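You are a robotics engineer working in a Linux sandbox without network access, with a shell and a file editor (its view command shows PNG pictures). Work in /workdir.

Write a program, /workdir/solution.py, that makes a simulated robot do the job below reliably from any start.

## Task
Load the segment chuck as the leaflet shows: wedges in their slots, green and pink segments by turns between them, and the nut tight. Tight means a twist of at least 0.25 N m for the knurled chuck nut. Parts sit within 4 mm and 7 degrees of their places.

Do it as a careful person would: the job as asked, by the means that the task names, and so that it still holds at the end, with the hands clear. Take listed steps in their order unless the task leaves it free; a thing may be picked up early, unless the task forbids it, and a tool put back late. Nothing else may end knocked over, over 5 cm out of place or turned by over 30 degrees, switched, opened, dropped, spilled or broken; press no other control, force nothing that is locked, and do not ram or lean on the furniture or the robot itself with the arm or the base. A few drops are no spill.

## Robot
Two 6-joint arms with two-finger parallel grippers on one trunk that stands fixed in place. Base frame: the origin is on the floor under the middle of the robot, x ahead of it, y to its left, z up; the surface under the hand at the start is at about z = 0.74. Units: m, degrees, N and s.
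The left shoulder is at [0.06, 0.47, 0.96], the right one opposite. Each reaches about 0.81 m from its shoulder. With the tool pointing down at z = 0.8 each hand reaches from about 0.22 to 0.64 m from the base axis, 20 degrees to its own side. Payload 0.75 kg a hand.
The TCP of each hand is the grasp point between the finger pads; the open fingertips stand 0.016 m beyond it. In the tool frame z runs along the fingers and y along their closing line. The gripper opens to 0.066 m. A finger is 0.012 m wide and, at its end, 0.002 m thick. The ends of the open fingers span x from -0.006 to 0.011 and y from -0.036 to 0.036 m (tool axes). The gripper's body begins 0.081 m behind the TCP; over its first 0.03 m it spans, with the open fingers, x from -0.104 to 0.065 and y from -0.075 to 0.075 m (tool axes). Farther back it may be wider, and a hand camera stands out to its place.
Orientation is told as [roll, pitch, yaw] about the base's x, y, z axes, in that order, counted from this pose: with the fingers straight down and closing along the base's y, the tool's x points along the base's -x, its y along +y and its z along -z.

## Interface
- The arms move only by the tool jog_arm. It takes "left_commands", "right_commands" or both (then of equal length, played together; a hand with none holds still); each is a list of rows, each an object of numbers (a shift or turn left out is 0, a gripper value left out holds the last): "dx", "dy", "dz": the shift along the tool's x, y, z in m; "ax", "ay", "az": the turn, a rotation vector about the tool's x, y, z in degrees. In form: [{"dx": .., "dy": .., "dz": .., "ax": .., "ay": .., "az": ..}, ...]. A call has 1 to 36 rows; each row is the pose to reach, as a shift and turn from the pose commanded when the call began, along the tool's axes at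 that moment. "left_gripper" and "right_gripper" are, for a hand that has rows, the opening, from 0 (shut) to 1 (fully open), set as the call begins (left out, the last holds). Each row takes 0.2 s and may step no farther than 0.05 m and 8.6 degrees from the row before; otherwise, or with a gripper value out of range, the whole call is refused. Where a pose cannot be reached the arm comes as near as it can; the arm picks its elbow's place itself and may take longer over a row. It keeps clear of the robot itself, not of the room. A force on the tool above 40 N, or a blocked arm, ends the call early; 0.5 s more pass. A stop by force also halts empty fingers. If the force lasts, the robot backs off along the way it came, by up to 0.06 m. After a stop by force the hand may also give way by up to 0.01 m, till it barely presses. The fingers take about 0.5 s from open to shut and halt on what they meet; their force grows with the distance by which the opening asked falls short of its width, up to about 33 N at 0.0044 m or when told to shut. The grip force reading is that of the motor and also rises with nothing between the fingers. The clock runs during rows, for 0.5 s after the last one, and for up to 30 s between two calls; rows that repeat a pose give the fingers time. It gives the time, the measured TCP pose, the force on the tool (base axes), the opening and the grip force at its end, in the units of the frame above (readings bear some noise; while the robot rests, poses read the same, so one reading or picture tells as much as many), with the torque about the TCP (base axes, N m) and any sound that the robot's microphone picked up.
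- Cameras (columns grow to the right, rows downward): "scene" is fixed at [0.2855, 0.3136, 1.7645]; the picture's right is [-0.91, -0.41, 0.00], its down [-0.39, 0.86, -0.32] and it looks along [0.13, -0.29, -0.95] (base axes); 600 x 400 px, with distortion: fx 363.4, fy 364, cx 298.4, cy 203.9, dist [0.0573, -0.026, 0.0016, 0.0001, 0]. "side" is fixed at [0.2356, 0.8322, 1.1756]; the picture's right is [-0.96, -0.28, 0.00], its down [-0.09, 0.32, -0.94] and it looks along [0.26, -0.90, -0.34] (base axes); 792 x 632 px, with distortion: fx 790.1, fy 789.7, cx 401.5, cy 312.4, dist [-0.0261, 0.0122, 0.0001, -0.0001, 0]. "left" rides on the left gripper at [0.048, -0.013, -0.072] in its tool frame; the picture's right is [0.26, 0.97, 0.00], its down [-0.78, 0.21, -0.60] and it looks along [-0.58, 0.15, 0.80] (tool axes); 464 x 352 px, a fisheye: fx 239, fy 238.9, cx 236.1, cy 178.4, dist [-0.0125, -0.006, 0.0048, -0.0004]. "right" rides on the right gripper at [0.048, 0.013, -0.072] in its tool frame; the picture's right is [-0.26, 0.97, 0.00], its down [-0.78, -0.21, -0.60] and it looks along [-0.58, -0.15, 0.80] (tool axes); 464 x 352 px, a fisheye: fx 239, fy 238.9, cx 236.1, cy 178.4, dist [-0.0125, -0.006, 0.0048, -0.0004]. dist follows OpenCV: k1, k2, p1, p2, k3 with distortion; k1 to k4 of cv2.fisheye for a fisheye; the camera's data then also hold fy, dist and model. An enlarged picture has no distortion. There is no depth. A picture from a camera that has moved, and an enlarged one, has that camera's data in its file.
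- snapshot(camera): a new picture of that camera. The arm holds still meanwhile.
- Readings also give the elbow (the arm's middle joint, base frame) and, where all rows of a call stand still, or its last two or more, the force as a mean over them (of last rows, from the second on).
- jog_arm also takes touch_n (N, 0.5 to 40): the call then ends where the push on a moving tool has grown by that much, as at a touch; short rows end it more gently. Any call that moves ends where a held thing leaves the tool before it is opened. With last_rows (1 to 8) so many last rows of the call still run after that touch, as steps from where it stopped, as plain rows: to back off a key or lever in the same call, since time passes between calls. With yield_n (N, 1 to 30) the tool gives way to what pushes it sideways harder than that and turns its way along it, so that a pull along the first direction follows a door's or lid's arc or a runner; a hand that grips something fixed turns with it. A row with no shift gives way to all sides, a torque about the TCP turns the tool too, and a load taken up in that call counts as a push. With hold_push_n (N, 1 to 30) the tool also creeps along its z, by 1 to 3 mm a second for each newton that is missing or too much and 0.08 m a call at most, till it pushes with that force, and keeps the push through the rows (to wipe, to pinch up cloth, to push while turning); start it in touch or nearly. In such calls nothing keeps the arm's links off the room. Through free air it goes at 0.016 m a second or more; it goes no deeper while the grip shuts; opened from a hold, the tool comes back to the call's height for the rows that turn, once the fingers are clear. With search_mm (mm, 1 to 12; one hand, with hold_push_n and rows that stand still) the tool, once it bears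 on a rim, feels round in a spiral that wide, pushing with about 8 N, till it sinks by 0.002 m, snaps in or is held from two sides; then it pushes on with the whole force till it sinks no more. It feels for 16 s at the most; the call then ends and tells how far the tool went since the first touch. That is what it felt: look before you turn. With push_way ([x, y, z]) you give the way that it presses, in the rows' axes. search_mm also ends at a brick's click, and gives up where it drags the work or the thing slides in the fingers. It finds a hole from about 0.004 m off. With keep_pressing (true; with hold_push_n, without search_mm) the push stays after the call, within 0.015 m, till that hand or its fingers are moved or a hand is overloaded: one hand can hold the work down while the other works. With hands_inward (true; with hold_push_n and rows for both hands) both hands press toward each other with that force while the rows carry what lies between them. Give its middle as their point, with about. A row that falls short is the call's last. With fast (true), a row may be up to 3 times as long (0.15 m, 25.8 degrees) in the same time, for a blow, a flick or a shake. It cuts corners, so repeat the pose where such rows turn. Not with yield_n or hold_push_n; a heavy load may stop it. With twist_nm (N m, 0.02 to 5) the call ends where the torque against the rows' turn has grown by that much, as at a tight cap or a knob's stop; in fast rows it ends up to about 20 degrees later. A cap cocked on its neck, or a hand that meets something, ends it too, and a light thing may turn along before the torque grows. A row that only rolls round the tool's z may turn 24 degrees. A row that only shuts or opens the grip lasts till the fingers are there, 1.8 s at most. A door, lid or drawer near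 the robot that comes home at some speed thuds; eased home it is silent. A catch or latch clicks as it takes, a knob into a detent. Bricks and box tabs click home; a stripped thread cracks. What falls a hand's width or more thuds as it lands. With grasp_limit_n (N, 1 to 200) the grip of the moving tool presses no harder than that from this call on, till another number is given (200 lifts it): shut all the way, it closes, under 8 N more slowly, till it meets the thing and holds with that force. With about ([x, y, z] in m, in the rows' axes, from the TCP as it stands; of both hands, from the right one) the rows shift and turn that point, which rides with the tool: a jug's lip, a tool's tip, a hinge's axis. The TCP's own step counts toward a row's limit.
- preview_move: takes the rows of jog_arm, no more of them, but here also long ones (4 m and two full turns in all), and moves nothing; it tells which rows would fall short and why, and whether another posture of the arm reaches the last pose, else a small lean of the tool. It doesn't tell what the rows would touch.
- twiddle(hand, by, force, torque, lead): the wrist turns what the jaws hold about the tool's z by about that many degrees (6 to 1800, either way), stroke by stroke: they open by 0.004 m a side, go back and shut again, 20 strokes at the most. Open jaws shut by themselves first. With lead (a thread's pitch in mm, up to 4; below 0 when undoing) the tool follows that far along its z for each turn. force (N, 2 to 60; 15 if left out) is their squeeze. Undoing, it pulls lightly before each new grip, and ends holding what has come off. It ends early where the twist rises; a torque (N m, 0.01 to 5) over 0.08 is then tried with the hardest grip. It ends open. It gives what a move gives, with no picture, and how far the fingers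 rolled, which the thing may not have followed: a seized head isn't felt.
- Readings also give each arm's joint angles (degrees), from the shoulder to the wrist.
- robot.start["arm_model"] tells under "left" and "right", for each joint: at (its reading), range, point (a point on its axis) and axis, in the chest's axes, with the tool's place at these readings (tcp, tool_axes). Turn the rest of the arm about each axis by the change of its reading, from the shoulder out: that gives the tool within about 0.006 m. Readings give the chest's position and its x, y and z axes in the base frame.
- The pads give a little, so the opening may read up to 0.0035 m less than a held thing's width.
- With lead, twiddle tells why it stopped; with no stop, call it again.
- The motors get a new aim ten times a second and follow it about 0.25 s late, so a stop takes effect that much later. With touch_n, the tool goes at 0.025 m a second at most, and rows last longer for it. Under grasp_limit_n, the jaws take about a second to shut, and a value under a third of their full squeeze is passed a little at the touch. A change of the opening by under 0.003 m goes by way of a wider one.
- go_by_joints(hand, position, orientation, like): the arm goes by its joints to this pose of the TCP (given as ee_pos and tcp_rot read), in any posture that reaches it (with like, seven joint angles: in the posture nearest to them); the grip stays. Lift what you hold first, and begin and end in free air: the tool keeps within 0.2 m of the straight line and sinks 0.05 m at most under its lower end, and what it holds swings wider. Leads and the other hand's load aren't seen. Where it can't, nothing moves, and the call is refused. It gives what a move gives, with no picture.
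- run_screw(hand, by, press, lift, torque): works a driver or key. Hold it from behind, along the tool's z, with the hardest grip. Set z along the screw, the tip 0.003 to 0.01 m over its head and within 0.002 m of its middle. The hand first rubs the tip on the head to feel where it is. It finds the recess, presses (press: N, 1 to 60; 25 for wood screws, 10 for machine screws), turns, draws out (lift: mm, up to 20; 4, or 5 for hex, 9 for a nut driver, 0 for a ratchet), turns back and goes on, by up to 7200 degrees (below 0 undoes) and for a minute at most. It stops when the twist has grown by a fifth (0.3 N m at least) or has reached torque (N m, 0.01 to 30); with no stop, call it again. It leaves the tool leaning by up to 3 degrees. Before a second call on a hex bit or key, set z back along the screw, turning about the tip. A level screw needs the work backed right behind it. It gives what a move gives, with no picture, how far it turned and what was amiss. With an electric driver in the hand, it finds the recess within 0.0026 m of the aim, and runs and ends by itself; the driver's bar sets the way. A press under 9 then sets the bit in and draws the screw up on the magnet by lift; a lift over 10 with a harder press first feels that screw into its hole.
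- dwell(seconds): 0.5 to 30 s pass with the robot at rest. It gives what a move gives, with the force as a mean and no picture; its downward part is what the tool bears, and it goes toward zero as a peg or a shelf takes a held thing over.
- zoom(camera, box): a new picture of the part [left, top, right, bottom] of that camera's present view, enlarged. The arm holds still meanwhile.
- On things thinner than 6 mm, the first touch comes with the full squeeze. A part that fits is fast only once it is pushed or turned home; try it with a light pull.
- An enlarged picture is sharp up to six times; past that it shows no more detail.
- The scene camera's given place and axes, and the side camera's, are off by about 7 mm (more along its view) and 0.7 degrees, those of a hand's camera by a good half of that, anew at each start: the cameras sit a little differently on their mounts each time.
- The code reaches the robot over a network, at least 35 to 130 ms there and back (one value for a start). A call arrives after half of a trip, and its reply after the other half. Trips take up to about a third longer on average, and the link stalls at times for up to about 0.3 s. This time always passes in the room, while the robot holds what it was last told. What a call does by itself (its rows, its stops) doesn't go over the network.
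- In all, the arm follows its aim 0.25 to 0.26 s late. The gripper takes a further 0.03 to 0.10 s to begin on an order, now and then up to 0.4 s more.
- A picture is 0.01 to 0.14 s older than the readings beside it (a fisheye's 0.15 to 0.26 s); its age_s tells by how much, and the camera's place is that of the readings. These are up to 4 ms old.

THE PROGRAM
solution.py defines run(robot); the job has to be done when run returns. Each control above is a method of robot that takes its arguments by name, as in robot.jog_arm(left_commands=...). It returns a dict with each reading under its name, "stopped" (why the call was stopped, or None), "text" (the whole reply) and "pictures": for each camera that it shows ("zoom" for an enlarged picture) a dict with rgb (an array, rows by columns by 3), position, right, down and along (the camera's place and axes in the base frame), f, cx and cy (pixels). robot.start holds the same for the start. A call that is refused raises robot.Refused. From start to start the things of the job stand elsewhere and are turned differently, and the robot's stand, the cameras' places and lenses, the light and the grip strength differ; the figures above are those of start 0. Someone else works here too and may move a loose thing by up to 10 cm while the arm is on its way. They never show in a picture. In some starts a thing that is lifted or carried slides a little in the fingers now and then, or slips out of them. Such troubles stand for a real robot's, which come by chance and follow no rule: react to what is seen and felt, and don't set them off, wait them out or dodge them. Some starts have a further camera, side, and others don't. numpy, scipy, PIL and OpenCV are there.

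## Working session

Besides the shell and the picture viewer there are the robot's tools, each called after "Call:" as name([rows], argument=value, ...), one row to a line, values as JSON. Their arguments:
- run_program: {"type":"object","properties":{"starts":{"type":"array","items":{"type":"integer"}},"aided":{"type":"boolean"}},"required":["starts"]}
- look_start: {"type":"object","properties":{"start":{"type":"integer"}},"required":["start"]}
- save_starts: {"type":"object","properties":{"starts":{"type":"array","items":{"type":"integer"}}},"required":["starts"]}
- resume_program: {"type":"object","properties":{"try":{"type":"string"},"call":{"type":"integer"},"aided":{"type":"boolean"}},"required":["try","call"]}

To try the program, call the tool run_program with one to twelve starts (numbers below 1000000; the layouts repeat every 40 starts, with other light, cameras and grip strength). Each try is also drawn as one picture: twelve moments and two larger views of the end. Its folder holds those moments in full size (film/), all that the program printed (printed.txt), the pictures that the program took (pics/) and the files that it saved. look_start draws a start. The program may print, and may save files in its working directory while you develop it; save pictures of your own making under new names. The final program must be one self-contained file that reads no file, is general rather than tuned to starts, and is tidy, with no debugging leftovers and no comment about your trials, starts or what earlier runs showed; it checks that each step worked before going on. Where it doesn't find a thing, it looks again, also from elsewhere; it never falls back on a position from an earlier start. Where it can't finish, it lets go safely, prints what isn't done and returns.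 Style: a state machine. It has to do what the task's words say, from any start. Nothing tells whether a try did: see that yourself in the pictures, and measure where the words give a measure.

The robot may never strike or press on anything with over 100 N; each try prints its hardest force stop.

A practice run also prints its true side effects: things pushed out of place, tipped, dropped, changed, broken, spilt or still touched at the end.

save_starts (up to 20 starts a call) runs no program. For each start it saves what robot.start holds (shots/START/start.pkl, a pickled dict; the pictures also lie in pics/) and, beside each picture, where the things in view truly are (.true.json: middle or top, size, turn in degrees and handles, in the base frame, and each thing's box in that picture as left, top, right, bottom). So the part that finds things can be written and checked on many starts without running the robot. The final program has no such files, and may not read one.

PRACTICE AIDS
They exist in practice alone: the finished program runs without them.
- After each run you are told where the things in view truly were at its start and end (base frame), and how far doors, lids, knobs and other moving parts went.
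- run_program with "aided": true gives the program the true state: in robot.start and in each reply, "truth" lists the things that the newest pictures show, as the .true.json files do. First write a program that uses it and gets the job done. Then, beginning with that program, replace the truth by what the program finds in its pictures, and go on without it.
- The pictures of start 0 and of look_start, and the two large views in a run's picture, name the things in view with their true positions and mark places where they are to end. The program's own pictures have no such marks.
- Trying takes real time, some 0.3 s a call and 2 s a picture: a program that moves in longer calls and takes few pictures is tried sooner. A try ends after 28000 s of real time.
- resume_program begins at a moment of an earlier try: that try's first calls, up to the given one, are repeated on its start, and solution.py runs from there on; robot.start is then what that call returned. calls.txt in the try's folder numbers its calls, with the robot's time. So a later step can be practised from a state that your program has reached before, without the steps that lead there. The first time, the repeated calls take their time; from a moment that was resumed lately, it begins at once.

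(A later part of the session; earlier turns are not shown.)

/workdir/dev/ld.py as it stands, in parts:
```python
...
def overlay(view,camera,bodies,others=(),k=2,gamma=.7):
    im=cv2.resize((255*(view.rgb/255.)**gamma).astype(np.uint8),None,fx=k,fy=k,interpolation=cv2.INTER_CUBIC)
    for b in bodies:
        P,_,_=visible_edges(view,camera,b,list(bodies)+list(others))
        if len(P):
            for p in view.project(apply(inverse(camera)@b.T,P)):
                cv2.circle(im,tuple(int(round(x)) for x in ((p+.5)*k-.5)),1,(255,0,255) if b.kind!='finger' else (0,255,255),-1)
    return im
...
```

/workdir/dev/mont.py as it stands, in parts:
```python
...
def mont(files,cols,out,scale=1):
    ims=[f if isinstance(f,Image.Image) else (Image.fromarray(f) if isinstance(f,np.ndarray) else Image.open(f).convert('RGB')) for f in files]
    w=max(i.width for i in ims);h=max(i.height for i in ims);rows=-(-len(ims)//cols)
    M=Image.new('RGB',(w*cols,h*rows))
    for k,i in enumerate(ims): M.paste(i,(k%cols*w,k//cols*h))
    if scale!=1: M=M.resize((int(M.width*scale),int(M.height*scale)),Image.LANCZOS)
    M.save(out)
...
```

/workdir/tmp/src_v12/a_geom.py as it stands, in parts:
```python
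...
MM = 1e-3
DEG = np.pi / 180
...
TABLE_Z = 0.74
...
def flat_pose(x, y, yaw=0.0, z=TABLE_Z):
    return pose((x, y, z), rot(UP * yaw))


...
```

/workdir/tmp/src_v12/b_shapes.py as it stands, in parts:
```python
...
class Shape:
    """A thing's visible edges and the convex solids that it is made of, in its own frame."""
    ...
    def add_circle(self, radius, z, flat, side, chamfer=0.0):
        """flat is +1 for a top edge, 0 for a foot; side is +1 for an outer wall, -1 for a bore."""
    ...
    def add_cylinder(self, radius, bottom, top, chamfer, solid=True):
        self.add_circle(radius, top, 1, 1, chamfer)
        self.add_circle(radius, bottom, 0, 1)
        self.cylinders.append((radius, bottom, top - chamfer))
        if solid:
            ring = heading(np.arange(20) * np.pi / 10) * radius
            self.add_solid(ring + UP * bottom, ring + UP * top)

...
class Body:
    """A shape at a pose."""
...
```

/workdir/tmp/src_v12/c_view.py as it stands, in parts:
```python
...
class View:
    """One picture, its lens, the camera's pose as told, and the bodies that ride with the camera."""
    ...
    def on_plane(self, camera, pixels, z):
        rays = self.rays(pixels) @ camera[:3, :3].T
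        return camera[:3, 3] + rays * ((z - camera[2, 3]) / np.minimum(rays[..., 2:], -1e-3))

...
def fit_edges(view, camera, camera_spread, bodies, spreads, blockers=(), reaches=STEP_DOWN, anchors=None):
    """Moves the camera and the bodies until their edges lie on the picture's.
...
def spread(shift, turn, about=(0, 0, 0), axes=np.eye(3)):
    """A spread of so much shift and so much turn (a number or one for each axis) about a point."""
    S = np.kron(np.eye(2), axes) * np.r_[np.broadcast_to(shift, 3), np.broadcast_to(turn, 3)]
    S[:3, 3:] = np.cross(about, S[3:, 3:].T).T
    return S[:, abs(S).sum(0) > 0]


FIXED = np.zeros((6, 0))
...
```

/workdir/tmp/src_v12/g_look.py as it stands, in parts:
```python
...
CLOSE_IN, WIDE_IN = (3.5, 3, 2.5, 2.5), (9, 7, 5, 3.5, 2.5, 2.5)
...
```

```bash
cd /workdir && cat src/f_bench.py src/g_look.py; sed -n 1,60p src/b_shapes.py; sed -n 120,240p src/b_shapes.py
```

```text
# ---------------------------------------------------------------- the bench and the hand on it

ORDER = ["wedge"] * 6 + ["green"] * 3 + ["pink"] * 3 + ["plate", "collar", "nut"]
ROUND = ("plate", "collar", "nut")
WEDGE_TOP = FLOOR + HEIGHT["wedge"]
HUB_TOP = WEDGE_TOP + HEIGHT["plate"]
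COLLAR_TOP = HUB_TOP + HEIGHT["collar"]
LEVELS = {"plate": WEDGE_TOP, "collar": HUB_TOP, "nut": COLLAR_TOP}
SIDES = {"wedge": [(-0.13, 1, 0), (1, 0, 0)], "green": [(-1, 0, 0), (1, 0, 0), (-0.41, 1, 0)]}
SIDES["pink"] = SIDES["green"]          # the faces, besides its foot, that a part may come to lie on

# A place has a pose in the chuck's frame and a way in. The part's foot is first held at the height "hover",
# then lowered to "gate", both at the radial offset "aside" where it has more room, and only there brought over
# its place. On its way down from there it passes ledges on which it may catch.
Place = namedtuple("Place", "pose aside hover gate ledges")


def round_pose(radius, angle):
    return pose(heading(angle) * radius + UP * FLOOR, rot(UP * angle))


PLACES = {("slot", k): Place(round_pose(0.0643, k * 60 * DEG), -0.004, 0.047, 0.0325, [STAR_TOP]) for k in range(6)}
PLACES.update({("pocket", k): Place(round_pose(0.0784, (k + 0.5) * 60 * DEG), 0.004, 0.056, 0.042,
                                    [RIM_TOP - MM, STAR_TOP]) for k in range(6)})
PLACES.update({(kind, 0): Place(pose(UP * z), 0.0, 0.110, 0.099, [STUD_TOP - MM]) for kind, z in LEVELS.items()})


def turns_with(down, kind):
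    """The ways that a part may be turned with this direction of its own pointing down."""
    tilt = Rotation.align_vectors([-UP], [down])[0].as_matrix()
    alike = kind in ROUND and abs(down[2]) > 0.99
    return [rot(UP * yaw) @ tilt for yaw in ([0] if alike else np.arange(0, 360, 12) * DEG)]


def resting(kind, level=0.0):
    """The part's axes, and the height of its middle, for each way that it may lie on a level surface."""
    shape = SHAPES[kind]
    corners = np.r_[shape.corners, np.zeros((1, 3))]
    return [(R, level + ((shape.middle - corners) @ R[2]).max())
            for down in [-UP, *SIDES.get(kind, [])] for R in turns_with(unit(np.array(down)), kind)]


class Bench:
    """What is known of the table and of the things on it."""

    def __init__(self):
        self.chuck = None
        self.leaflet = None
        self.edge = None      # x of the table's near edge
        self.loose = []
        self.seated = {}
        self.lane = []        # the chuck along the way that it is to be slid
        self.mishaps = []     # tool poses at which something has gone wrong
        self.handled = None   # the part that a hand last dealt with, as it was last known

    def bodies(self, without=None):
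        return [body for body in [self.chuck, *self.seated.values(), *self.loose] if body and body is not without]

    def obstacles(self, without=None):
        return self.bodies(without) + [self.leaflet] * bool(self.leaflet)

    def missing(self):
        return Counter(ORDER) - Counter(body.kind for body in self.bodies())

    def stands_free(self, part):
        """Whether a part stands upright on the table."""
        beside = not self.chuck or norm((part.middle - self.chuck.middle)[:2]) > CHUCK_RADIUS + 0.005
        return beside and part.T[2, 2] > np.cos(8 * DEG) and part.T[2, 3] < TABLE_Z + 0.008

    def add(self, part):
        place = self.chuck and self.place_of(part)
        if place:
            self.seated[place] = part
        else:
            self.loose.append(part)

    def remove(self, part):
        self.loose = [body for body in self.loose if body is not part]
        self.seated = {place: body for place, body in self.seated.items() if body is not part}

    def move_chuck(self, T):
        """Puts the chuck, and what it holds, at a pose, unless it is about there."""
        if not self.chuck:
            self.chuck = Body("chuck", T)
        step = difference(self.chuck.T, T)
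        if norm(step[:3]) > 2.5 * MM or norm(step[3:]) > 2 * DEG:
            motion = T @ inverse(self.chuck.T)
            for body in [self.chuck, *self.seated.values()]:
                body.T = motion @ body.T

    def place_pose(self, place):
        """The pose of a part in its place; a segment's is midway between the wedges as they lie."""
        T = self.chuck.T @ PLACES[place].pose
        beside = [self.seated.get(("slot", (place[1] + n) % 6)) for n in (0, 1)]
        if place[0] == "pocket" and all(beside):
            offsets = [difference(self.place_pose(("slot", (place[1] + n) % 6)), wedge.T)
                       for n, wedge in enumerate(beside)]
            T = T @ pose((0, np.mean([step[1] + 0.012 * step[5] for step in offsets]), 0))
        return T

    def place_of(self, part):
        """The place that a part sits in, if any."""
        places = [place for place, body in self.seated.items() if body is part] or self.free_places(part.kind)
        for place in places:
            step = difference(self.chuck.T @ PLACES[place].pose @ pose(part.shape.middle),
                              part.T @ pose(part.shape.middle))
            if part.kind == "nut":
                step[2] -= np.clip(step[2], 0, STUD_TOP - COLLAR_TOP)
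            tilt = np.arccos(min(part.T[2, 2], 1)) if part.kind in ROUND else norm(step[3:])
            if norm(step[:3]) < 3.5 * MM and tilt < 5 * DEG:
                return place
        return None

    def next_kind(self):
        missing = list(ORDER)
        for body in self.seated.values():
            missing.remove(body.kind)
        return missing[0] if missing else None

    def free_places(self, kind):
        if kind in ROUND:
            return [(kind, 0)]
        if kind == "wedge":
            return [("slot", k) for k in range(6) if ("slot", k) not in self.seated]
        taken = [(k, body.kind) for (name, k), body in self.seated.items() if name == "pocket"]
        return [("pocket", k) for k in range(6) if ("pocket", k) not in self.seated
                and all(((k - other) % 2 == 0) == (kind == colour) for other, colour in taken)]

    def shyness(self, tools):
        """A cost for tool poses that are like those at which something has gone wrong."""
        return sum(5 * np.exp(-norm(tools[:, :3, 3] - T[:3, 3]) / 0.02 - norm(tools[:, :3, 2] - T[:3, 2]) / 0.25)
                   for T in self.mishaps)

    def room(self, points, without=None):
        """Each point's distance from the nearest thing or edge of the table."""
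        gaps = [body.distance(points) for body in self.obstacles(without) + self.lane]
        return np.min(gaps + [points[:, 0] - self.edge], 0)


def box_points(x, y, z):
    """Points on the lower face and the sides of a box in the tool frame."""
    axes = [np.linspace(a, b, int((b - a) / 0.013) + 2) for a, b in (x, y, z)]
    points = np.array(list(itertools.product(*axes)))
    return points[np.isin(points[:, 0], x) | np.isin(points[:, 1], y) | (points[:, 2] == z[1])]


HAND_BODY = np.concatenate([box_points((-0.025, 0.025), (-0.079, 0.079), (-0.100, -0.075)),
                            box_points((-0.040, 0.024), (-0.033, 0.033), (-0.190, -0.110)),
                            box_points((-0.115, -0.045), (-0.028, 0.028), (-0.120, -0.098)),
                            box_points((0.040, 0.071), (-0.030, 0.030), (-0.090, -0.066))])


def finger_points(side):
    outlines = [finger_outline(side, rise * MM) for rise in (0, 3, 6, 10, 15, 21, 28, 36, 44, 52, 60)]
    middles = [(outline + np.roll(outline, 1, 0)) / 2 for outline in outlines]
    root = box_points((-0.030, 0.031), (0.004, 0.036), (-0.070, -0.044)) * (1, side, 1)
    return np.concatenate(outlines + middles + [root])


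FINGER_POINTS = {side: finger_points(side) for side in (-1, 1)}


def hand_points(gap):
    return np.concatenate([FINGER_POINTS[side] + (0, side * gap / 2, 0) for side in (-1, 1)] + [HAND_BODY])


def clearance(tools, points, obstacles, enough=0.04):
    """For each tool pose, how far these points of the tool stay from the obstacles, and from the table."""
    placed = np.einsum("nij,pj->npi", tools[:, :3, :3], points) + tools[:, None, :3, 3]
    gaps = np.full(placed.shape[:2], enough)
    for body in obstacles:
        near = norm(placed - body.middle) < body.shape.radius + enough
        near &= placed[..., 2] < apply(body.T, body.shape.corners)[:, 2].max() + enough
        if near.any():
            gaps[near] = np.minimum(gaps[near], body.distance(placed[near]))
    return gaps.min(1), placed[..., 2].min(1) - TABLE_Z


# ---------------------------------------------------------------- looking with a hand's camera

SEEN = 0.45        # the share of a body's edges that must be found for it to count as seen
SURE = 0.58        # the same for a part whose seat is being checked
SMALL = ("wedge", "collar", "nut")
CLOSE_IN, WIDE_IN = (3.5, 3, 2.5, 2.5), (9, 7, 5, 3.5, 2.5, 2.5)
LOOSE_SPREAD = spread((4 * MM, 4 * MM, 0.3 * MM), (0.3 * DEG, 0.3 * DEG, 5 * DEG))
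SEATED_SPREAD = spread((0.5 * MM, 0.5 * MM, 0.2 * MM), (0.2 * DEG, 0.2 * DEG, 0.7 * DEG))
LET_GO_SPREAD = spread((1.5 * MM, 1.5 * MM, 1.0 * MM), (DEG, DEG, 2 * DEG))
NUT_SPREAD = spread((0.3 * MM, 0.3 * MM, 1.5 * MM), (0.3 * DEG, 0.3 * DEG, 0))
SLIDE_COSTS = np.r_[np.array([0.002, 0.01, 0.002]) / MM, np.array([0.006, 0.002, 0.006]) / DEG]


def total(fit):
    return fit.support @ fit.counts


def measure_load(arm, bench, view):
    """Finds how the held part sits in the fingers, and gives the share of its edges that was found.

    A picture tells a small part's tilt less well than the grip did, so that tilt is kept until the part slides.
    """
    back = inverse(arm.mount)
    others = [body.at(inverse(arm.camera) @ body.T) for body in bench.bodies()]
    last = arm.hold if arm.glimpse is None else arm.glimpse
    pad = apply(inverse(last), PAD)

    def fit_from(T, reaches):
        return fit_edges(view, pose(), FIXED, [arm.load.at(T)], [spread(1.5 * MM, 3 * DEG, pad)], others, reaches)

    def merit(fit):
        """Between the pads a part may slide and swivel, but hardly move across them."""
        step = difference(pose(PAD), arm.mount @ fit.bodies[0].T @ inverse(last) @ pose(PAD))
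        return fit.support[0] - norm(step * SLIDE_COSTS)

    best = max((fit_from(back @ last, reaches) for reaches in (CLOSE_IN, WIDE_IN)), key=merit)
    if best.support[0] < 0.78:
        fits = []
        for angle in np.array([0, -7, 7, -15, 15, -25, 25]) * DEG:
            T = back @ pose(PAD, rot(Y * angle)) @ pose(-PAD) @ last
            shifts = grid((0.012, 0.002, 0.016), 0.002) @ back[:3, :3].T
            start = inverse(search_shift(view, pose(), [arm.load.at(T)], others, shifts, 2.0)[0]) @ T
            fits.append(fit_from(start, STEP_DOWN))
        best = max([best] + [fit for fit in fits if merit(fit) > merit(best) + 0.07], key=merit)
    if best.support[0] > SEEN:
        seen = arm.mount @ best.bodies[0].T
        slid = max(norm(apply(seen, pad) - PAD) / MM, norm(difference(last, seen)[3:]) / (1.3 * DEG))
        if slid > (4 if arm.glimpse is None else 1.3):
            arm.hold = seen @ inverse(last) @ arm.hold
        arm.glimpse = seen
        if arm.load.kind in SMALL:
            room = spread(0.8 * MM, np.array([0.8, 0.35, 1.0]) * DEG, pad, arm.hold[:3, :3].T)
            seen = arm.mount @ fit_edges(view, pose(), FIXED, best.bodies, [room], others, CLOSE_IN,
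                                         [pose(), back @ arm.hold]).bodies[0].T
        arm.load = arm.load.at(seen)
    return best.support[0]


def leeway(bench, body, focus):
    """The spread of a body's pose."""
    if body is bench.chuck:
        return FIXED
    if body in bench.loose:
        return LOOSE_SPREAD if bench.stands_free(body) else spread(1.5 * MM, 1.5 * DEG, body.shape.middle)
    return NUT_SPREAD if body.kind == "nut" else LET_GO_SPREAD if body is focus else SEATED_SPREAD


def look(arm, bench, focus=None, view=None):
    """Learns from one picture where the hand and the focus truly are; tells whether they showed as expected."""
    view = view or arm.picture()
    if arm.load:
        if measure_load(arm, bench, view) < SEEN:
            return False
        view.riders.append(arm.load.at(inverse(arm.mount) @ arm.load.T))
    camera, room = arm.camera, arm.camera_spread()
    bodies = [body for body in bench.bodies() if body is focus or norm(body.middle - camera[:3, 3]) < 0.4
              and view.shows(view.project(apply(inverse(camera) @ body.T, body.shape.corners)), 0).any()]
    if not bodies:
        return False
    spreads = [leeway(bench, body, focus) for body in bodies]
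    distance = norm((focus or bodies[0]).middle - camera[:3, 3])
    astray = norm(room[:2] + distance * np.array([room[4], -room[3]])).max()
    width = 3 * astray + (7 if focus in bench.loose else 3) * MM
    shifts = grid((width, width, 0), width / 10) @ camera[:3, :3].T
    anchors = [camera] + [body.T for body in bodies]
    starts = search_shift(view, camera, bodies, [], shifts, 2.0, 1 if width < 0.016 else 3)
    for away, roll in itertools.product((0, -1, 1), (0, -1.2, 1.2, -2.4, 2.4)) if width > 0.04 else []:
        guess = nudged(camera, norm(room) * (0, 0, away, 0, 0, roll))
        starts += search_shift(view, guess, bodies, [], shifts, 2.0)
    fit = max((fit_edges(view, start, room, bodies, spreads, reaches=WIDE_IN, anchors=anchors)
               for start in [camera] + starts), key=total)
    needed = [SURE if body is focus and body in bench.seated.values() else SEEN for body in bodies]
    seen = (fit.support > needed) & (fit.counts >= 8)
    if fit.counts[seen].sum() < 0.4 * fit.counts.sum() or not seen.any():
        return False
    proof = [body is focus or focus is bench.chuck and body not in bench.loose for body in bodies]
    if focus and fit.counts[seen & proof].sum() <= 0.5 * fit.counts[proof].sum():
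        return False
    arm.learn(fit)
    for body, found, good, count in zip(bodies, fit.bodies, seen, fit.counts):
        if good and body is not bench.chuck and (body is focus or count >= 40 and body not in bench.loose):
            body.T = found.T
    return True


# ---------------------------------------------------------------- shapes

class Shape:
    """A thing's visible edges and the convex solids that it is made of, in its own frame."""

    def __init__(self, spacing):
        self.spacing = spacing
        self.edges = np.zeros((0, 14))   # point, direction, two face normals, chamfer, rounded
        self.cylinders = []              # radius, bottom, top
        self.solids = []                 # face normals, face offsets, corners
        self.basin = None                # inner radius, height of a rim round a hollow

    def add_edge(self, a, b, face_a, face_b, chamfer=0.0, rounded=False):
        count = max(1, round(norm(b - a) / self.spacing))
        points = a + np.outer((np.arange(count) + 0.5) / count, b - a)
        rest = np.r_[unit(b - a), face_a, face_b, chamfer, rounded]
        self.edges = np.r_[self.edges, np.c_[points, np.tile(rest, (count, 1))]]

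    def add_circle(self, radius, z, flat, side, chamfer=0.0):
        """flat is +1 for a top edge, 0 for a foot; side is +1 for an outer wall, -1 for a bore."""
        count = max(20, round(2 * np.pi * radius / self.spacing))
        angles = np.arange(count) * 2 * np.pi / count
        out = heading(angles)
        face = np.tile(UP * flat, (count, 1)) if flat else out * side
        self.edges = np.r_[self.edges, np.c_[out * radius + UP * z, heading(angles + np.pi / 2), face,
                                             out * side, np.full(count, chamfer), np.zeros(count)]]

    def add_solid(self, low, high):
        """The solid between two level polygons that run anticlockwise; gives its side normals."""
        sides = unit(np.cross(np.roll(low, -1, 0) - low, high - low))
        normals = np.r_[sides, [UP, -UP]]
        offsets = np.r_[(sides * low).sum(1), high[0, 2], -low[0, 2]]
        self.solids.append((normals, offsets, np.r_[low, high]))
        return sides

    def add_prism(self, outline, bottom, top, chamfer=0.0, sides=None, floor=False):
        low, high = (np.c_[outline, np.full(len(outline), z)] for z in (bottom, top))
        normals = self.add_solid(low, high)
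        for i in range(len(low)) if sides is None else sides:
            j = (i + 1) % len(low)
            self.add_edge(high[i], high[j], UP, normals[i], chamfer)
            self.add_edge(low[i], low[j], normals[i] if floor else -UP, normals[i], 0 if floor else chamfer)
            if not floor:
                rounded = normals[i - 1] @ normals[i] > 0.9
                self.add_edge(low[i], high[i], normals[i - 1], normals[i], 0 if rounded else chamfer, rounded)

    def add_cylinder(self, radius, bottom, top, chamfer, solid=True):
        self.add_circle(radius, top, 1, 1, chamfer)
        self.add_circle(radius, bottom, 0, 1)
        self.cylinders.append((radius, bottom, top - chamfer))
        if solid:
            ring = heading(np.arange(20) * np.pi / 10) * radius
            self.add_solid(ring + UP * bottom, ring + UP * top)

    @cached_property
    def rim(self):
        ring = heading(np.arange(36) * 10 * DEG) * CHUCK_RADIUS
        return [np.r_[ring, ring + UP * RIM_TOP]] if self.basin else []

    @cached_property
            inner, top = self.basin
            radius = norm(points[:, :2])
            gaps.append(np.max([inner - radius, radius - CHUCK_RADIUS, points[:, 2] - top], 0))
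            gaps.append(np.maximum(radius - CHUCK_RADIUS, points[:, 2] - FLOOR))
        return np.min(gaps, 0)


FINGERTIP = 0.016
CHUCK_RADIUS = 0.100
FLOOR, STAR_TOP, RIM_TOP, STUD_TOP = 0.0163, 0.0283, 0.038, 0.094
HEIGHT = {"chuck": STUD_TOP, "wedge": 0.030, "green": 0.085, "pink": 0.085,
          "plate": 0.026, "collar": 0.009, "nut": 0.019}


def chuck_shape():
    shape = Shape(3.5 * MM)
    shape.add_cylinder(CHUCK_RADIUS, MM, RIM_TOP, 2 * MM, solid=False)
    shape.add_circle(0.092, RIM_TOP, 1, -1, 1.6 * MM)
    shape.add_circle(0.092, FLOOR, 0, -1)
    shape.basin = (0.092, RIM_TOP)
    hub = []
    for k in range(6):
        this, following = (rot(UP * n * np.pi / 3)[:2, :2] for n in (k, k + 1))
        land = [this @ (0.0377, 0.0077), this @ (0.0668, 0.0115),
                following @ (0.0668, -0.0115), following @ (0.0377, -0.0077)]
        shape.add_prism(land, FLOOR, STAR_TOP, sides=range(3), floor=True)
        hub += [this @ (0.0377, -0.0077), land[0]]
    shape.add_prism(hub, FLOOR, STAR_TOP, sides=range(0, 12, 2), floor=True)
    shape.add_cylinder(0.0059, STAR_TOP, STUD_TOP, MM)
    return shape


def wedge_shape():
    shape = Shape(2.5 * MM)
    shape.add_prism([(-0.0255, -0.0065), (0.0255, -0.0133), (0.0255, 0.0133), (-0.0255, 0.0065)],
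                    0, HEIGHT["wedge"], 0.4 * MM)
    return shape


def segment_shape():
    shape = Shape(3 * MM)
    angles = np.linspace(-1, 1, 9) * np.arcsin(0.032 / 0.088)
    arc = heading(angles)[:, :2] * 0.088 + (0.0131 - 0.088, 0)
    shape.add_prism([(-0.0131, -0.0237), *arc, (-0.0131, 0.0237)], 0, HEIGHT["green"], 0.5 * MM)
    return shape


def ring_shape(steps, bore, spacing):
    shape = Shape(spacing)
    for radius, bottom, top in steps:
        shape.add_cylinder(radius, bottom, top, 0.8 * MM)
    shape.add_circle(bore, steps[-1][2], 1, -1, 0.8 * MM)
    return shape


def leaflet_shape():
    """A leaning board and its foot, from the middle of their front edge."""
    shape = Shape(1.0)
    plan = np.array([(0, -0.21, 0), (1, -0.21, 0), (1, 0.21, 0), (0, 0.21, 0)])
    board, foot = plan * (0.006, 1, 1), plan * (0.23, 1, 1)
    shape.add_solid(board, board + (0.149, 0, 0.257))
    shape.add_solid(foot, foot + UP * 0.012)
    return shape


def finger_outline(side, rise):
    """A finger's section so far behind its tip; side is the sign of its y, and y = 0 is the pad."""
    near, far = 0.0079 + 0.211 * rise, -0.0022 - 0.33 * rise
    low, high = sorted((side * (0.0003 + 0.09 * rise), side * (0.0019 + 0.407 * rise)))
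    return np.array([(x, y, FINGERTIP - rise) for x, y in ((far, low), (near, low), (near, high), (far, high))])


def finger_shape(side):
    shape = Shape(1.5 * MM)
    tip, middle = finger_outline(side, 0.0), finger_outline(side, 0.04)
    normals = shape.add_solid(finger_outline(side, 0.055), tip)
    for i in range(4):
        shape.add_edge(tip[i], tip[(i + 1) % 4], UP, normals[i], rounded=True)
        shape.add_edge(tip[i], middle[i], normals[i - 1], normals[i], rounded=True)
    root = finger_outline(side, 0.06) + np.outer((-1, 1, 1, -1), (0.007, 0, 0)) + UP * 0.014
    shape.add_solid(root - UP * 0.05, root)
    return shape


SHAPES = {
    "chuck": chuck_shape(), "wedge": wedge_shape(), "green": segment_shape(), "pink": segment_shape(),
    "plate": ring_shape([(0.056, 0.0004, 0.008), (0.019, 0.008, 0.026)], 0.0063, 3 * MM),
    "collar": ring_shape([(0.015, 0.0004, 0.009)], 0.0064, 1.5 * MM),
    "nut": ring_shape([(0.0212, 0.006, 0.019)], 0.0061, 2 * MM),
    "leaflet": leaflet_shape(),
}
FINGERS = {side: finger_shape(side) for side in (-1, 1)}


class Body:
    """A shape at a pose."""

    def __init__(self, kind, T, shape=None):
        self.kind = kind
        self.T = T
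        self.shape = shape or SHAPES[kind]

    @property
    def middle(self):
        return apply(self.T, self.shape.middle)

    @property
    def bottom(self):
        return apply(self.T, self.shape.corners)[:, 2].min()

    def at(self, T):
        return Body(self.kind, T, self.shape)

    def distance(self, points):
        return self.shape.distance(apply(inverse(self.T), points))


def finger_bodies(tool, gap):
    return [Body("finger", tool @ pose((0, side * gap / 2, 0)), FINGERS[side]) for side in (-1, 1)]
```

```bash
cd /workdir && sed -n 60,120p src/b_shapes.py; sed -n '/^def unhidden/,/^def search_shift/p' src/c_view.py; grep -n "^def \|^class " src/c_view.py; cat dev/ld.py dev/lk.py | head -60
```

```text
    @cached_property
    def corners(self):
        return np.concatenate([solid[2] for solid in self.solids] + self.rim)

    @cached_property
    def middle(self):
        return (self.corners.min(0) + self.corners.max(0)) / 2

    @cached_property
    def radius(self):
        return norm(self.corners - self.middle).max()

    def facing_edges(self, eye):
        """Points, directions and, on the outline, outward normals of the edges that face the eye."""
        E = self.edges
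        points, along, a, b, chamfer = E[:, :3], E[:, 3:6], E[:, 6:9], E[:, 9:12], E[:, 12:13]
        sight = unit(eye - points)
        sees_a, sees_b = (a * sight).sum(1) > 0, (b * sight).sum(1) > 0
        outline = sees_a ^ sees_b
        across = np.cross(along, sight)
        thinned = norm(across) > 0.5 * (0.618 * np.arange(len(E)) % 1)   # an edge seen end-on counts for little
        keep = np.where(E[:, 13] > 0, outline, sees_a | sees_b) & thinned
        out = unit(across)
        out *= np.sign((out * (a + b)).sum(1))[:, None]
        share = np.where(outline, (out * (a - b)).sum(1) > 0, 0.5)[:, None]
        points = points - chamfer * (share * b + (1 - share) * a)
        found = [np.c_[points, along, out * (outline | ((a * b).sum(1) > 0.999))[:, None]][keep]]
        for radius, bottom, top in self.cylinders:
            if norm(eye[:2]) > radius:
                for sign in (-1, 1):
                    side = heading(np.arctan2(eye[1], eye[0]) + sign * np.arccos(radius / norm(eye[:2])))
                    zs = np.arange(bottom + self.spacing / 2, top, self.spacing)
                    found.append(np.c_[side * radius + np.outer(zs, UP), np.tile(np.r_[UP, side], (len(zs), 1))])
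        found = np.concatenate(found)
        return found[:, :3], found[:, 3:6], found[:, 6:]

    def hides(self, points, eye, margin):
        """Which points the shape, grown by the margin, hides from the eye."""
        sight = unit(eye - points)
        reach = norm(eye - points)
        start = points + sight * 1.5 * MM
        hidden = np.zeros(len(points), bool)
        for normals, offsets, _ in self.solids:
            slope = sight @ normals.T
            t = (offsets + margin - start @ normals.T) / np.where(abs(slope) < 1e-9, 1e-9, slope)
            hidden |= np.where(slope < 0, t, 0).max(1) < np.minimum(np.where(slope >= 0, t, 9).min(1), reach)
        if self.basin:
            inner, top = self.basin
            rise = np.maximum(sight[:, 2], 1e-6)
            at_top = norm((start + sight * ((top - start[:, 2]) / rise)[:, None])[:, :2])
            inside = norm(points[:, :2]) < inner + MM
            beyond = norm(points[:, :2]) > CHUCK_RADIUS + MM
            hidden |= (points[:, 2] < top - 3 * MM) & np.where(inside, at_top > inner + MM,
                                                               beyond & (at_top < CHUCK_RADIUS))
        return hidden

    def distance(self, points):
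        """A lower bound of each point's distance from the shape; below zero inside it."""
        gaps = [(points @ normals.T - offsets).max(1) for normals, offsets, _ in self.solids]
        if self.basin:
            inner, top = self.basin
def unhidden(points, eye, bodies, own=None):
    """Which of these points (base frame) no body hides from the eye."""
    free = np.ones(len(points), bool)
    sight = unit(points - eye)
    for other in bodies:
        test = free & (norm(np.cross(sight, other.middle - eye)) < other.shape.radius + 2 * MM)
        if test.any():
            back = inverse(other.T)
            margin = -0.3 * MM if other is own else 1.2 * MM if other.kind == "finger" else 0.2 * MM
            free[test] = ~other.shape.hides(apply(back, points[test]), apply(back, eye), margin)
    return free


def visible_edges(view, camera, body, bodies):
    points, along, out = body.shape.facing_edges(apply(inverse(body.T), camera[:3, 3]))
    keep = view.shows(view.project(apply(inverse(camera) @ body.T, points)))
    others = [b for b in bodies if b is not body and not (b.kind == body.kind == "finger")]
    others += [b.at(camera @ b.T) for b in view.riders]
    keep[keep] = unhidden(apply(body.T, points[keep]), camera[:3, 3], [body] + others, body)
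    return points[keep], along[keep], out[keep]


def image_normals(view, X, along):
    pixels = view.project(X)
    return pixels, unit(view.project(X + along * 1e-4) - pixels)[:, ::-1] * (1, -1)


Fit = namedtuple("Fit", "camera bodies support counts covariance")
STEP_DOWN = (7, 5, 3.5, 2.5, 2.5)
EDGE_FLOOR, EDGE_FULL = 0.12, 0.8


def fit_edges(view, camera, camera_spread, bodies, spreads, blockers=(), reaches=STEP_DOWN, anchors=None):
    """Moves the camera and the bodies until their edges lie on the picture's.

    A spread is a matrix whose columns are the steps (see nudged) that count as one standard deviation
    from the anchor; the anchors are the camera's pose and the bodies' poses, the given ones by default.
    """
    anchors = anchors or [camera] + [b.T for b in bodies]
    spreads = [camera_spread] + list(spreads)
    poses = [camera] + [b.T for b in bodies]
    ends = np.cumsum([0] + [s.shape[1] for s in spreads])
    blocks = [slice(a, b) for a, b in zip(ends, ends[1:])]
    x = np.concatenate([np.linalg.pinv(s) @ difference(a, T) for s, a, T in zip(spreads, anchors, poses)])
    for turn, reach in enumerate(reaches):
        placed = [b.at(T) for b, T in zip(bodies, poses[1:])]
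        if turn in (0, len(reaches) - 2):
            edges = [visible_edges(view, poses[0], b, placed + list(blockers)) for b in placed]
        matches = {}
        for i, (points, along, _) in enumerate(edges):
            if len(points):
                T = inverse(poses[0]) @ poses[i + 1]
                pixels, normals = image_normals(view, apply(T, points), along @ T[:3, :3].T)
                matches[i] = (points, pixels, normals, *view.edge_candidates(pixels, normals, reach))
        support, counts = np.zeros(len(bodies)), np.zeros(len(bodies))
        for width in np.array([0.5, 0.4, 0.3]) * reach:
            H, g = np.eye(len(x)), -x.copy()
            for i, (points, pixels, normals, offsets, strength) in matches.items():
                T = inverse(poses[0]) @ poses[i + 1]
                X = apply(T, points)
                now = view.project(X)
                slope = np.stack([((view.project(X + e * 1e-5) - now) * normals).sum(1) for e in np.eye(3)], 1) / 1e-5
                miss = offsets - ((now - pixels) * normals).sum(1)[:, None]
                trust = np.clip((strength - EDGE_FLOOR) / (EDGE_FULL - EDGE_FLOOR), 0, 1)
                trust *= 0.5 + 0.5 * strength / (strength.max(1, keepdims=True) + 1e-9)
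                weight = trust * np.exp(-0.5 * (miss / width) ** 2)
                support[i], counts[i] = np.sqrt(weight.max(1)).mean(), len(points)
                weight /= weight.sum(1, keepdims=True) + 0.15
                weight /= 4 * (0.3 + (0.4 * width) ** 2 + (0.2 * MM * norm(slope)[:, None]) ** 2)
                local = slope @ T[:3, :3]
                J = np.zeros((len(points), len(x)))
                J[:, blocks[0]] = -np.c_[slope, np.cross(X, slope)] @ spreads[0]
                J[:, blocks[i + 1]] = np.c_[local, np.cross(points, local)] @ spreads[i + 1]
                H += J.T @ (J * weight.sum(1)[:, None])
                g += J.T @ (weight * miss).sum(1)
            step = np.linalg.solve(H, g)
            x += step
            poses = [nudged(T, s @ step[block]) for T, s, block in zip(poses, spreads, blocks)]
    covariance = camera_spread @ np.linalg.inv(H)[blocks[0], blocks[0]] @ camera_spread.T
    return Fit(poses[0], [b.at(T) for b, T in zip(bodies, poses[1:])], support, counts, covariance)


def spread(shift, turn, about=(0, 0, 0), axes=np.eye(3)):
    """A spread of so much shift and so much turn (a number or one for each axis) about a point."""
    S = np.kron(np.eye(2), axes) * np.r_[np.broadcast_to(shift, 3), np.broadcast_to(turn, 3)]
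    S[:3, 3:] = np.cross(about, S[3:, 3:].T).T
    return S[:, abs(S).sum(0) > 0]


FIXED = np.zeros((6, 0))


def search_shift(view, camera, bodies, blockers, shifts, blur, count=1):
3:class View:
71:def sample(image, pixels, method=cv2.INTER_LINEAR):
76:def unhidden(points, eye, bodies, own=None):
89:def visible_edges(view, camera, body, bodies):
98:def image_normals(view, X, along):
108:def fit_edges(view, camera, camera_spread, bodies, spreads, blockers=(), reaches=STEP_DOWN, anchors=None):
158:def spread(shift, turn, about=(0, 0, 0), axes=np.eye(3)):
168:def search_shift(view, camera, bodies, blockers, shifts, blur, count=1):
196:def grid(half_widths, steps):
202:def find_mount(view, mount, gap):
import glob,sys,pickle,json,os
sys.path.insert(0,'/workdir/dev')
from mont import mont
for _f in sorted(glob.glob('/workdir/src/[a-y]_*.py')): exec(compile(open(_f).read(),_f,'exec'))
np.set_printoptions(linewidth=200,suppress=True,precision=2)
KIND={'chuck body':'chuck','brass wedge':'wedge','coarse grinding segment':'green','fine grinding segment':'pink','clamp plate':'plate','thrust collar':'collar','knurled chuck nut':'nut'}
def truth(s): return [Body(KIND[t['name']],flat_pose(*t['centre'][:2],t['yaw']*DEG)) for t in json.load(open(f'/workdir/shots/{s%40}/pics/000_scene.true.json'))['things']]
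def overlay(view,camera,bodies,others=(),k=2,gamma=.7):
    im=cv2.resize((255*(view.rgb/255.)**gamma).astype(np.uint8),None,fx=k,fy=k,interpolation=cv2.INTER_CUBIC)
    for b in bodies:
        P,_,_=visible_edges(view,camera,b,list(bodies)+list(others))
        if len(P):
            for p in view.project(apply(inverse(camera)@b.T,P)):
                cv2.circle(im,tuple(int(round(x)) for x in ((p+.5)*k-.5)),1,(255,0,255) if b.kind!='finger' else (0,255,255),-1)
    return im
def rpy2R(r): return Rotation.from_euler('xyz',r,degrees=True).as_matrix()@np.diag([-1.,1,-1])
def toolof(r,a): return pose(r[a+'_ee_pos'],rpy2R(r[a+'_tcp_rot']))

def wrap(angle, period=2*np.pi): return (angle+period/2)%period-period/2
from ld import *
def loadlook(run,n):
    st,r=pickle.load(open(f'/workdir/runs/{run}/looks/{n:03d}.pkl','rb'))
    side=[k for k in r['pictures']][0]
    V=View(r['pictures'][side],finger_bodies(inverse(st['mount']),st['gap']))
    st['B']=[Body(k,T) for k,T,_,_ in st['bodies']];st['side']=side;st['r']=r
    return st,V
U=np.r_[[1e3]*3,[57.3]*3]
```

```bash
cd /workdir && cat runs/040_start366/pics/727_right.json; sed -n 1,70p src/c_view.py; cat > dev/t16.py <<'E'
from ld import *
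from PIL import Image
def loadpic(f):
    d=json.load(open(f+'.json'));d['rgb']=np.array(Image.open(f+'.png').convert('RGB'));return View(d)
def nutshape(r,h=0.006,ch=0.8*MM):
    s=Shape(2*MM)
    s.add_cylinder(0.0212,0.0,0.019-h,0.8*MM);s.add_cylinder(r,0.019-h,0.019,ch);s.add_circle(0.0061,0.019,1,-1,0.8*MM);return s
if __name__=='__main__':
  ims=[]
  for n,px in ((725,(229,128)),(727,(234,135)),(750,(228,128)),(752,(236,133))):
    V=loadpic(f'runs/040_start366/pics/{n}_right');C=V.told
    p=V.on_plane(C,np.array(px,float),TABLE_Z+.013)
    out=[]
    for r in (10,10.5,11,11.5,12,12.5,13):
        b=Body('nut',flat_pose(*p[:2]),nutshape(r*MM))
        f=fit_edges(V,C,FIXED,[b],[spread(10*MM,4*DEG)],reaches=(9,9)+WIDE_IN);out.append((f.support[0],r,f))
    print(n,[(r,round(s,2)) for s,r,f in out])
    f=max(out,key=lambda x:x[0])[2];ims.append(overlay(V,C,f.bodies,k=4,gamma=.6)[280:780,680:1180])
  mont(ims,4,'tmp/m.png')
E
cd /workdir && PYTHONPATH=dev python3 dev/t16.py
```

```text
{"position": [0.2752, -0.2431, 0.8573], "right": [0.459, 0.8883, -0.0157], "down": [0.7421, -0.3737, 0.5565], "along": [0.4885, -0.267, -0.8307], "f": 239.0, "cx": 236.1, "cy": 178.4, "fy": 238.9, "dist": [-0.0125, -0.006, 0.0048, -0.0004], "model": "fisheye", "age_s": 0.231}# ---------------------------------------------------------------- pictures and pose fitting

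class View:
    """One picture, its lens, the camera's pose as told, and the bodies that ride with the camera."""

    def __init__(self, picture, riders=()):
        self.riders = list(riders)
        self.rgb = np.ascontiguousarray(picture["rgb"])
        self.focus = np.array([picture["f"], picture.get("fy", picture["f"])])
        self.centre = np.array([picture["cx"], picture["cy"]])
        self.model = picture.get("model")
        self.k = picture.get("dist")
        self.size = np.array(self.rgb.shape[1::-1])
        u, _, vt = np.linalg.svd(np.array([picture["right"], picture["down"], picture["along"]]).T)
        self.told = pose(picture["position"], u @ vt)
        self.tones = cv2.GaussianBlur(np.sqrt(self.rgb.astype(np.float32) + 8), (0, 0), 0.6)

    def project(self, X):
        k = self.k
        if self.model == "fisheye":
            radius = norm(X[..., :2]) + 1e-12
            angle = np.arctan2(radius, X[..., 2])
            a2 = np.minimum(angle * angle, 2.5)
            x = X[..., :2] * (angle * (1 + a2 * (k[0] + a2 * (k[1] + a2 * (k[2] + a2 * k[3])))) / radius)[..., None]
        else:
            x = X[..., :2] / np.maximum(X[..., 2:], 1e-3)
            if self.model:
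                a, b = x[..., 0], x[..., 1]
                r2 = np.minimum(a * a + b * b, 1.5)
                x = x * (1 + r2 * (k[0] + r2 * (k[1] + r2 * k[4])))[..., None] + np.stack(
                    [2 * k[2] * a * b + k[3] * (r2 + 2 * a * a), k[2] * (r2 + 2 * b * b) + 2 * k[3] * a * b], -1)
        return x * self.focus + self.centre

    def rays(self, pixels):
        """Unit directions, in the camera's frame, of what these pixels show."""
        x = (pixels - self.centre) / self.focus
        for _ in range(6):
            if self.model == "fisheye":
                angle = norm(x)[..., None] + 1e-9
                rays = np.concatenate([x * np.sin(angle) / angle, np.cos(angle)], -1)
            else:
                rays = unit(np.concatenate([x, np.ones_like(x[..., :1])], -1))
            x = x + (pixels - self.project(rays)) / self.focus
        return rays

    def on_plane(self, camera, pixels, z):
        rays = self.rays(pixels) @ camera[:3, :3].T
        return camera[:3, 3] + rays * ((z - camera[2, 3]) / np.minimum(rays[..., 2:], -1e-3))

    def shows(self, pixels, border=3):
        inside = ((pixels > border) & (pixels < self.size - 1 - border)).all(-1)
        if self.model == "fisheye":
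            inside &= norm((pixels - self.centre) / self.focus) < 0.98
        return inside

    def edge_candidates(self, pixels, normals, reach):
        """Offsets along each normal, and strengths, of the strongest edges near each pixel."""
        offsets = np.arange(-reach - 1, reach + 1.1, 0.5)
        line = pixels[:, None] + offsets[None, :, None] * normals[:, None]
        aside = (normals[:, ::-1] * (-1, 1))[:, None]
        profile = sum(sample(self.tones, line + aside * n, cv2.INTER_CUBIC) for n in (-1.2, 0, 1.2)) / 3
        slope = norm(profile[:, 2:] - profile[:, :-2])
        before, here, after = slope[:, :-2], slope[:, 1:-1], slope[:, 2:]
        strength = np.where((here > before) & (here >= after), here, 0)
        place = offsets[2:-2] + 0.25 * (before - after) / np.minimum(before - 2 * here + after, -1e-6)
        best = np.argsort(-strength, 1)[:, :4]
        strength = np.take_along_axis(strength, best, 1)
        return np.where(strength > 0, np.take_along_axis(place, best, 1), 0), strength

Traceback (most recent call last):
  File "/workdir/dev/t16.py", line 1, in <module>
    from ld import *
  File "/workdir/dev/ld.py", line 4, in <module>
    for _f in sorted(glob.glob('/workdir/src/[a-y]_*.py')): exec(compile(open(_f).read(),_f,'exec'))
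                                                            ~~~~^^^^^^^^^^^^^^^^^^^^^^^^^^^^^^^^^^^^
  File "/workdir/src/a_geom.py", line 13, in <module>
    import cv2
ModuleNotFoundError: No module named 'cv2'
```

View /workdir/tmp/m.png

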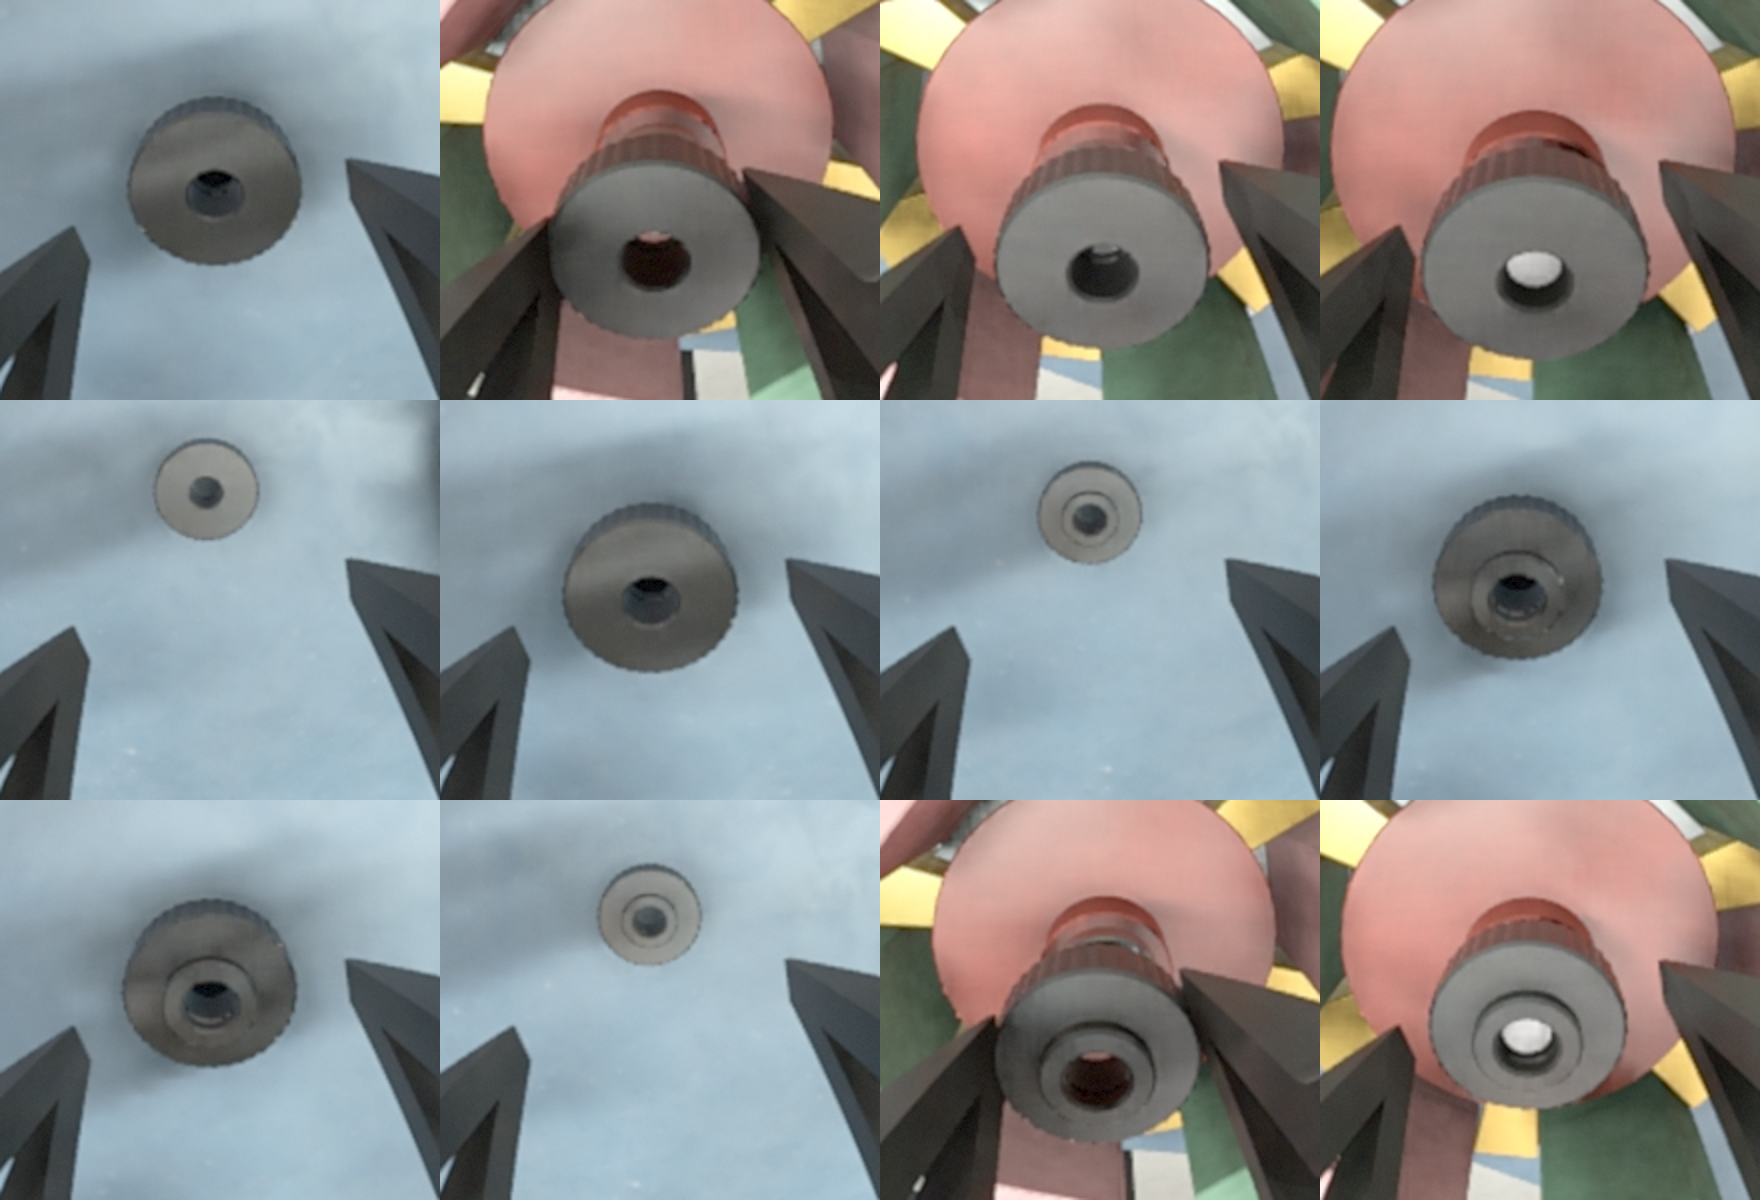

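```bash
cd /workdir && python3 dev/t16.py
```

```text
725 [(10, np.float64(0.7)), (10.5, np.float64(0.77)), (11, np.float64(0.77)), (11.5, np.float64(0.78)), (12, np.float64(0.72)), (12.5, np.float64(0.69)), (13, np.float64(0.65))]
727 [(10, np.float64(0.69)), (10.5, np.float64(0.76)), (11, np.float64(0.77)), (11.5, np.float64(0.74)), (12, np.float64(0.68)), (12.5, np.float64(0.66)), (13, np.float64(0.66))]
750 [(10, np.float64(0.69)), (10.5, np.float64(0.71)), (11, np.float64(0.73)), (11.5, np.float64(0.72)), (12, np.float64(0.67)), (12.5, np.float64(0.67)), (13, np.float64(0.65))]
752 [(10, np.float64(0.68)), (10.5, np.float64(0.72)), (11, np.float64(0.77)), (11.5, np.float64(0.75)), (12, np.float64(0.69)), (12.5, np.float64(0.64)), (13, np.float64(0.65))]
```

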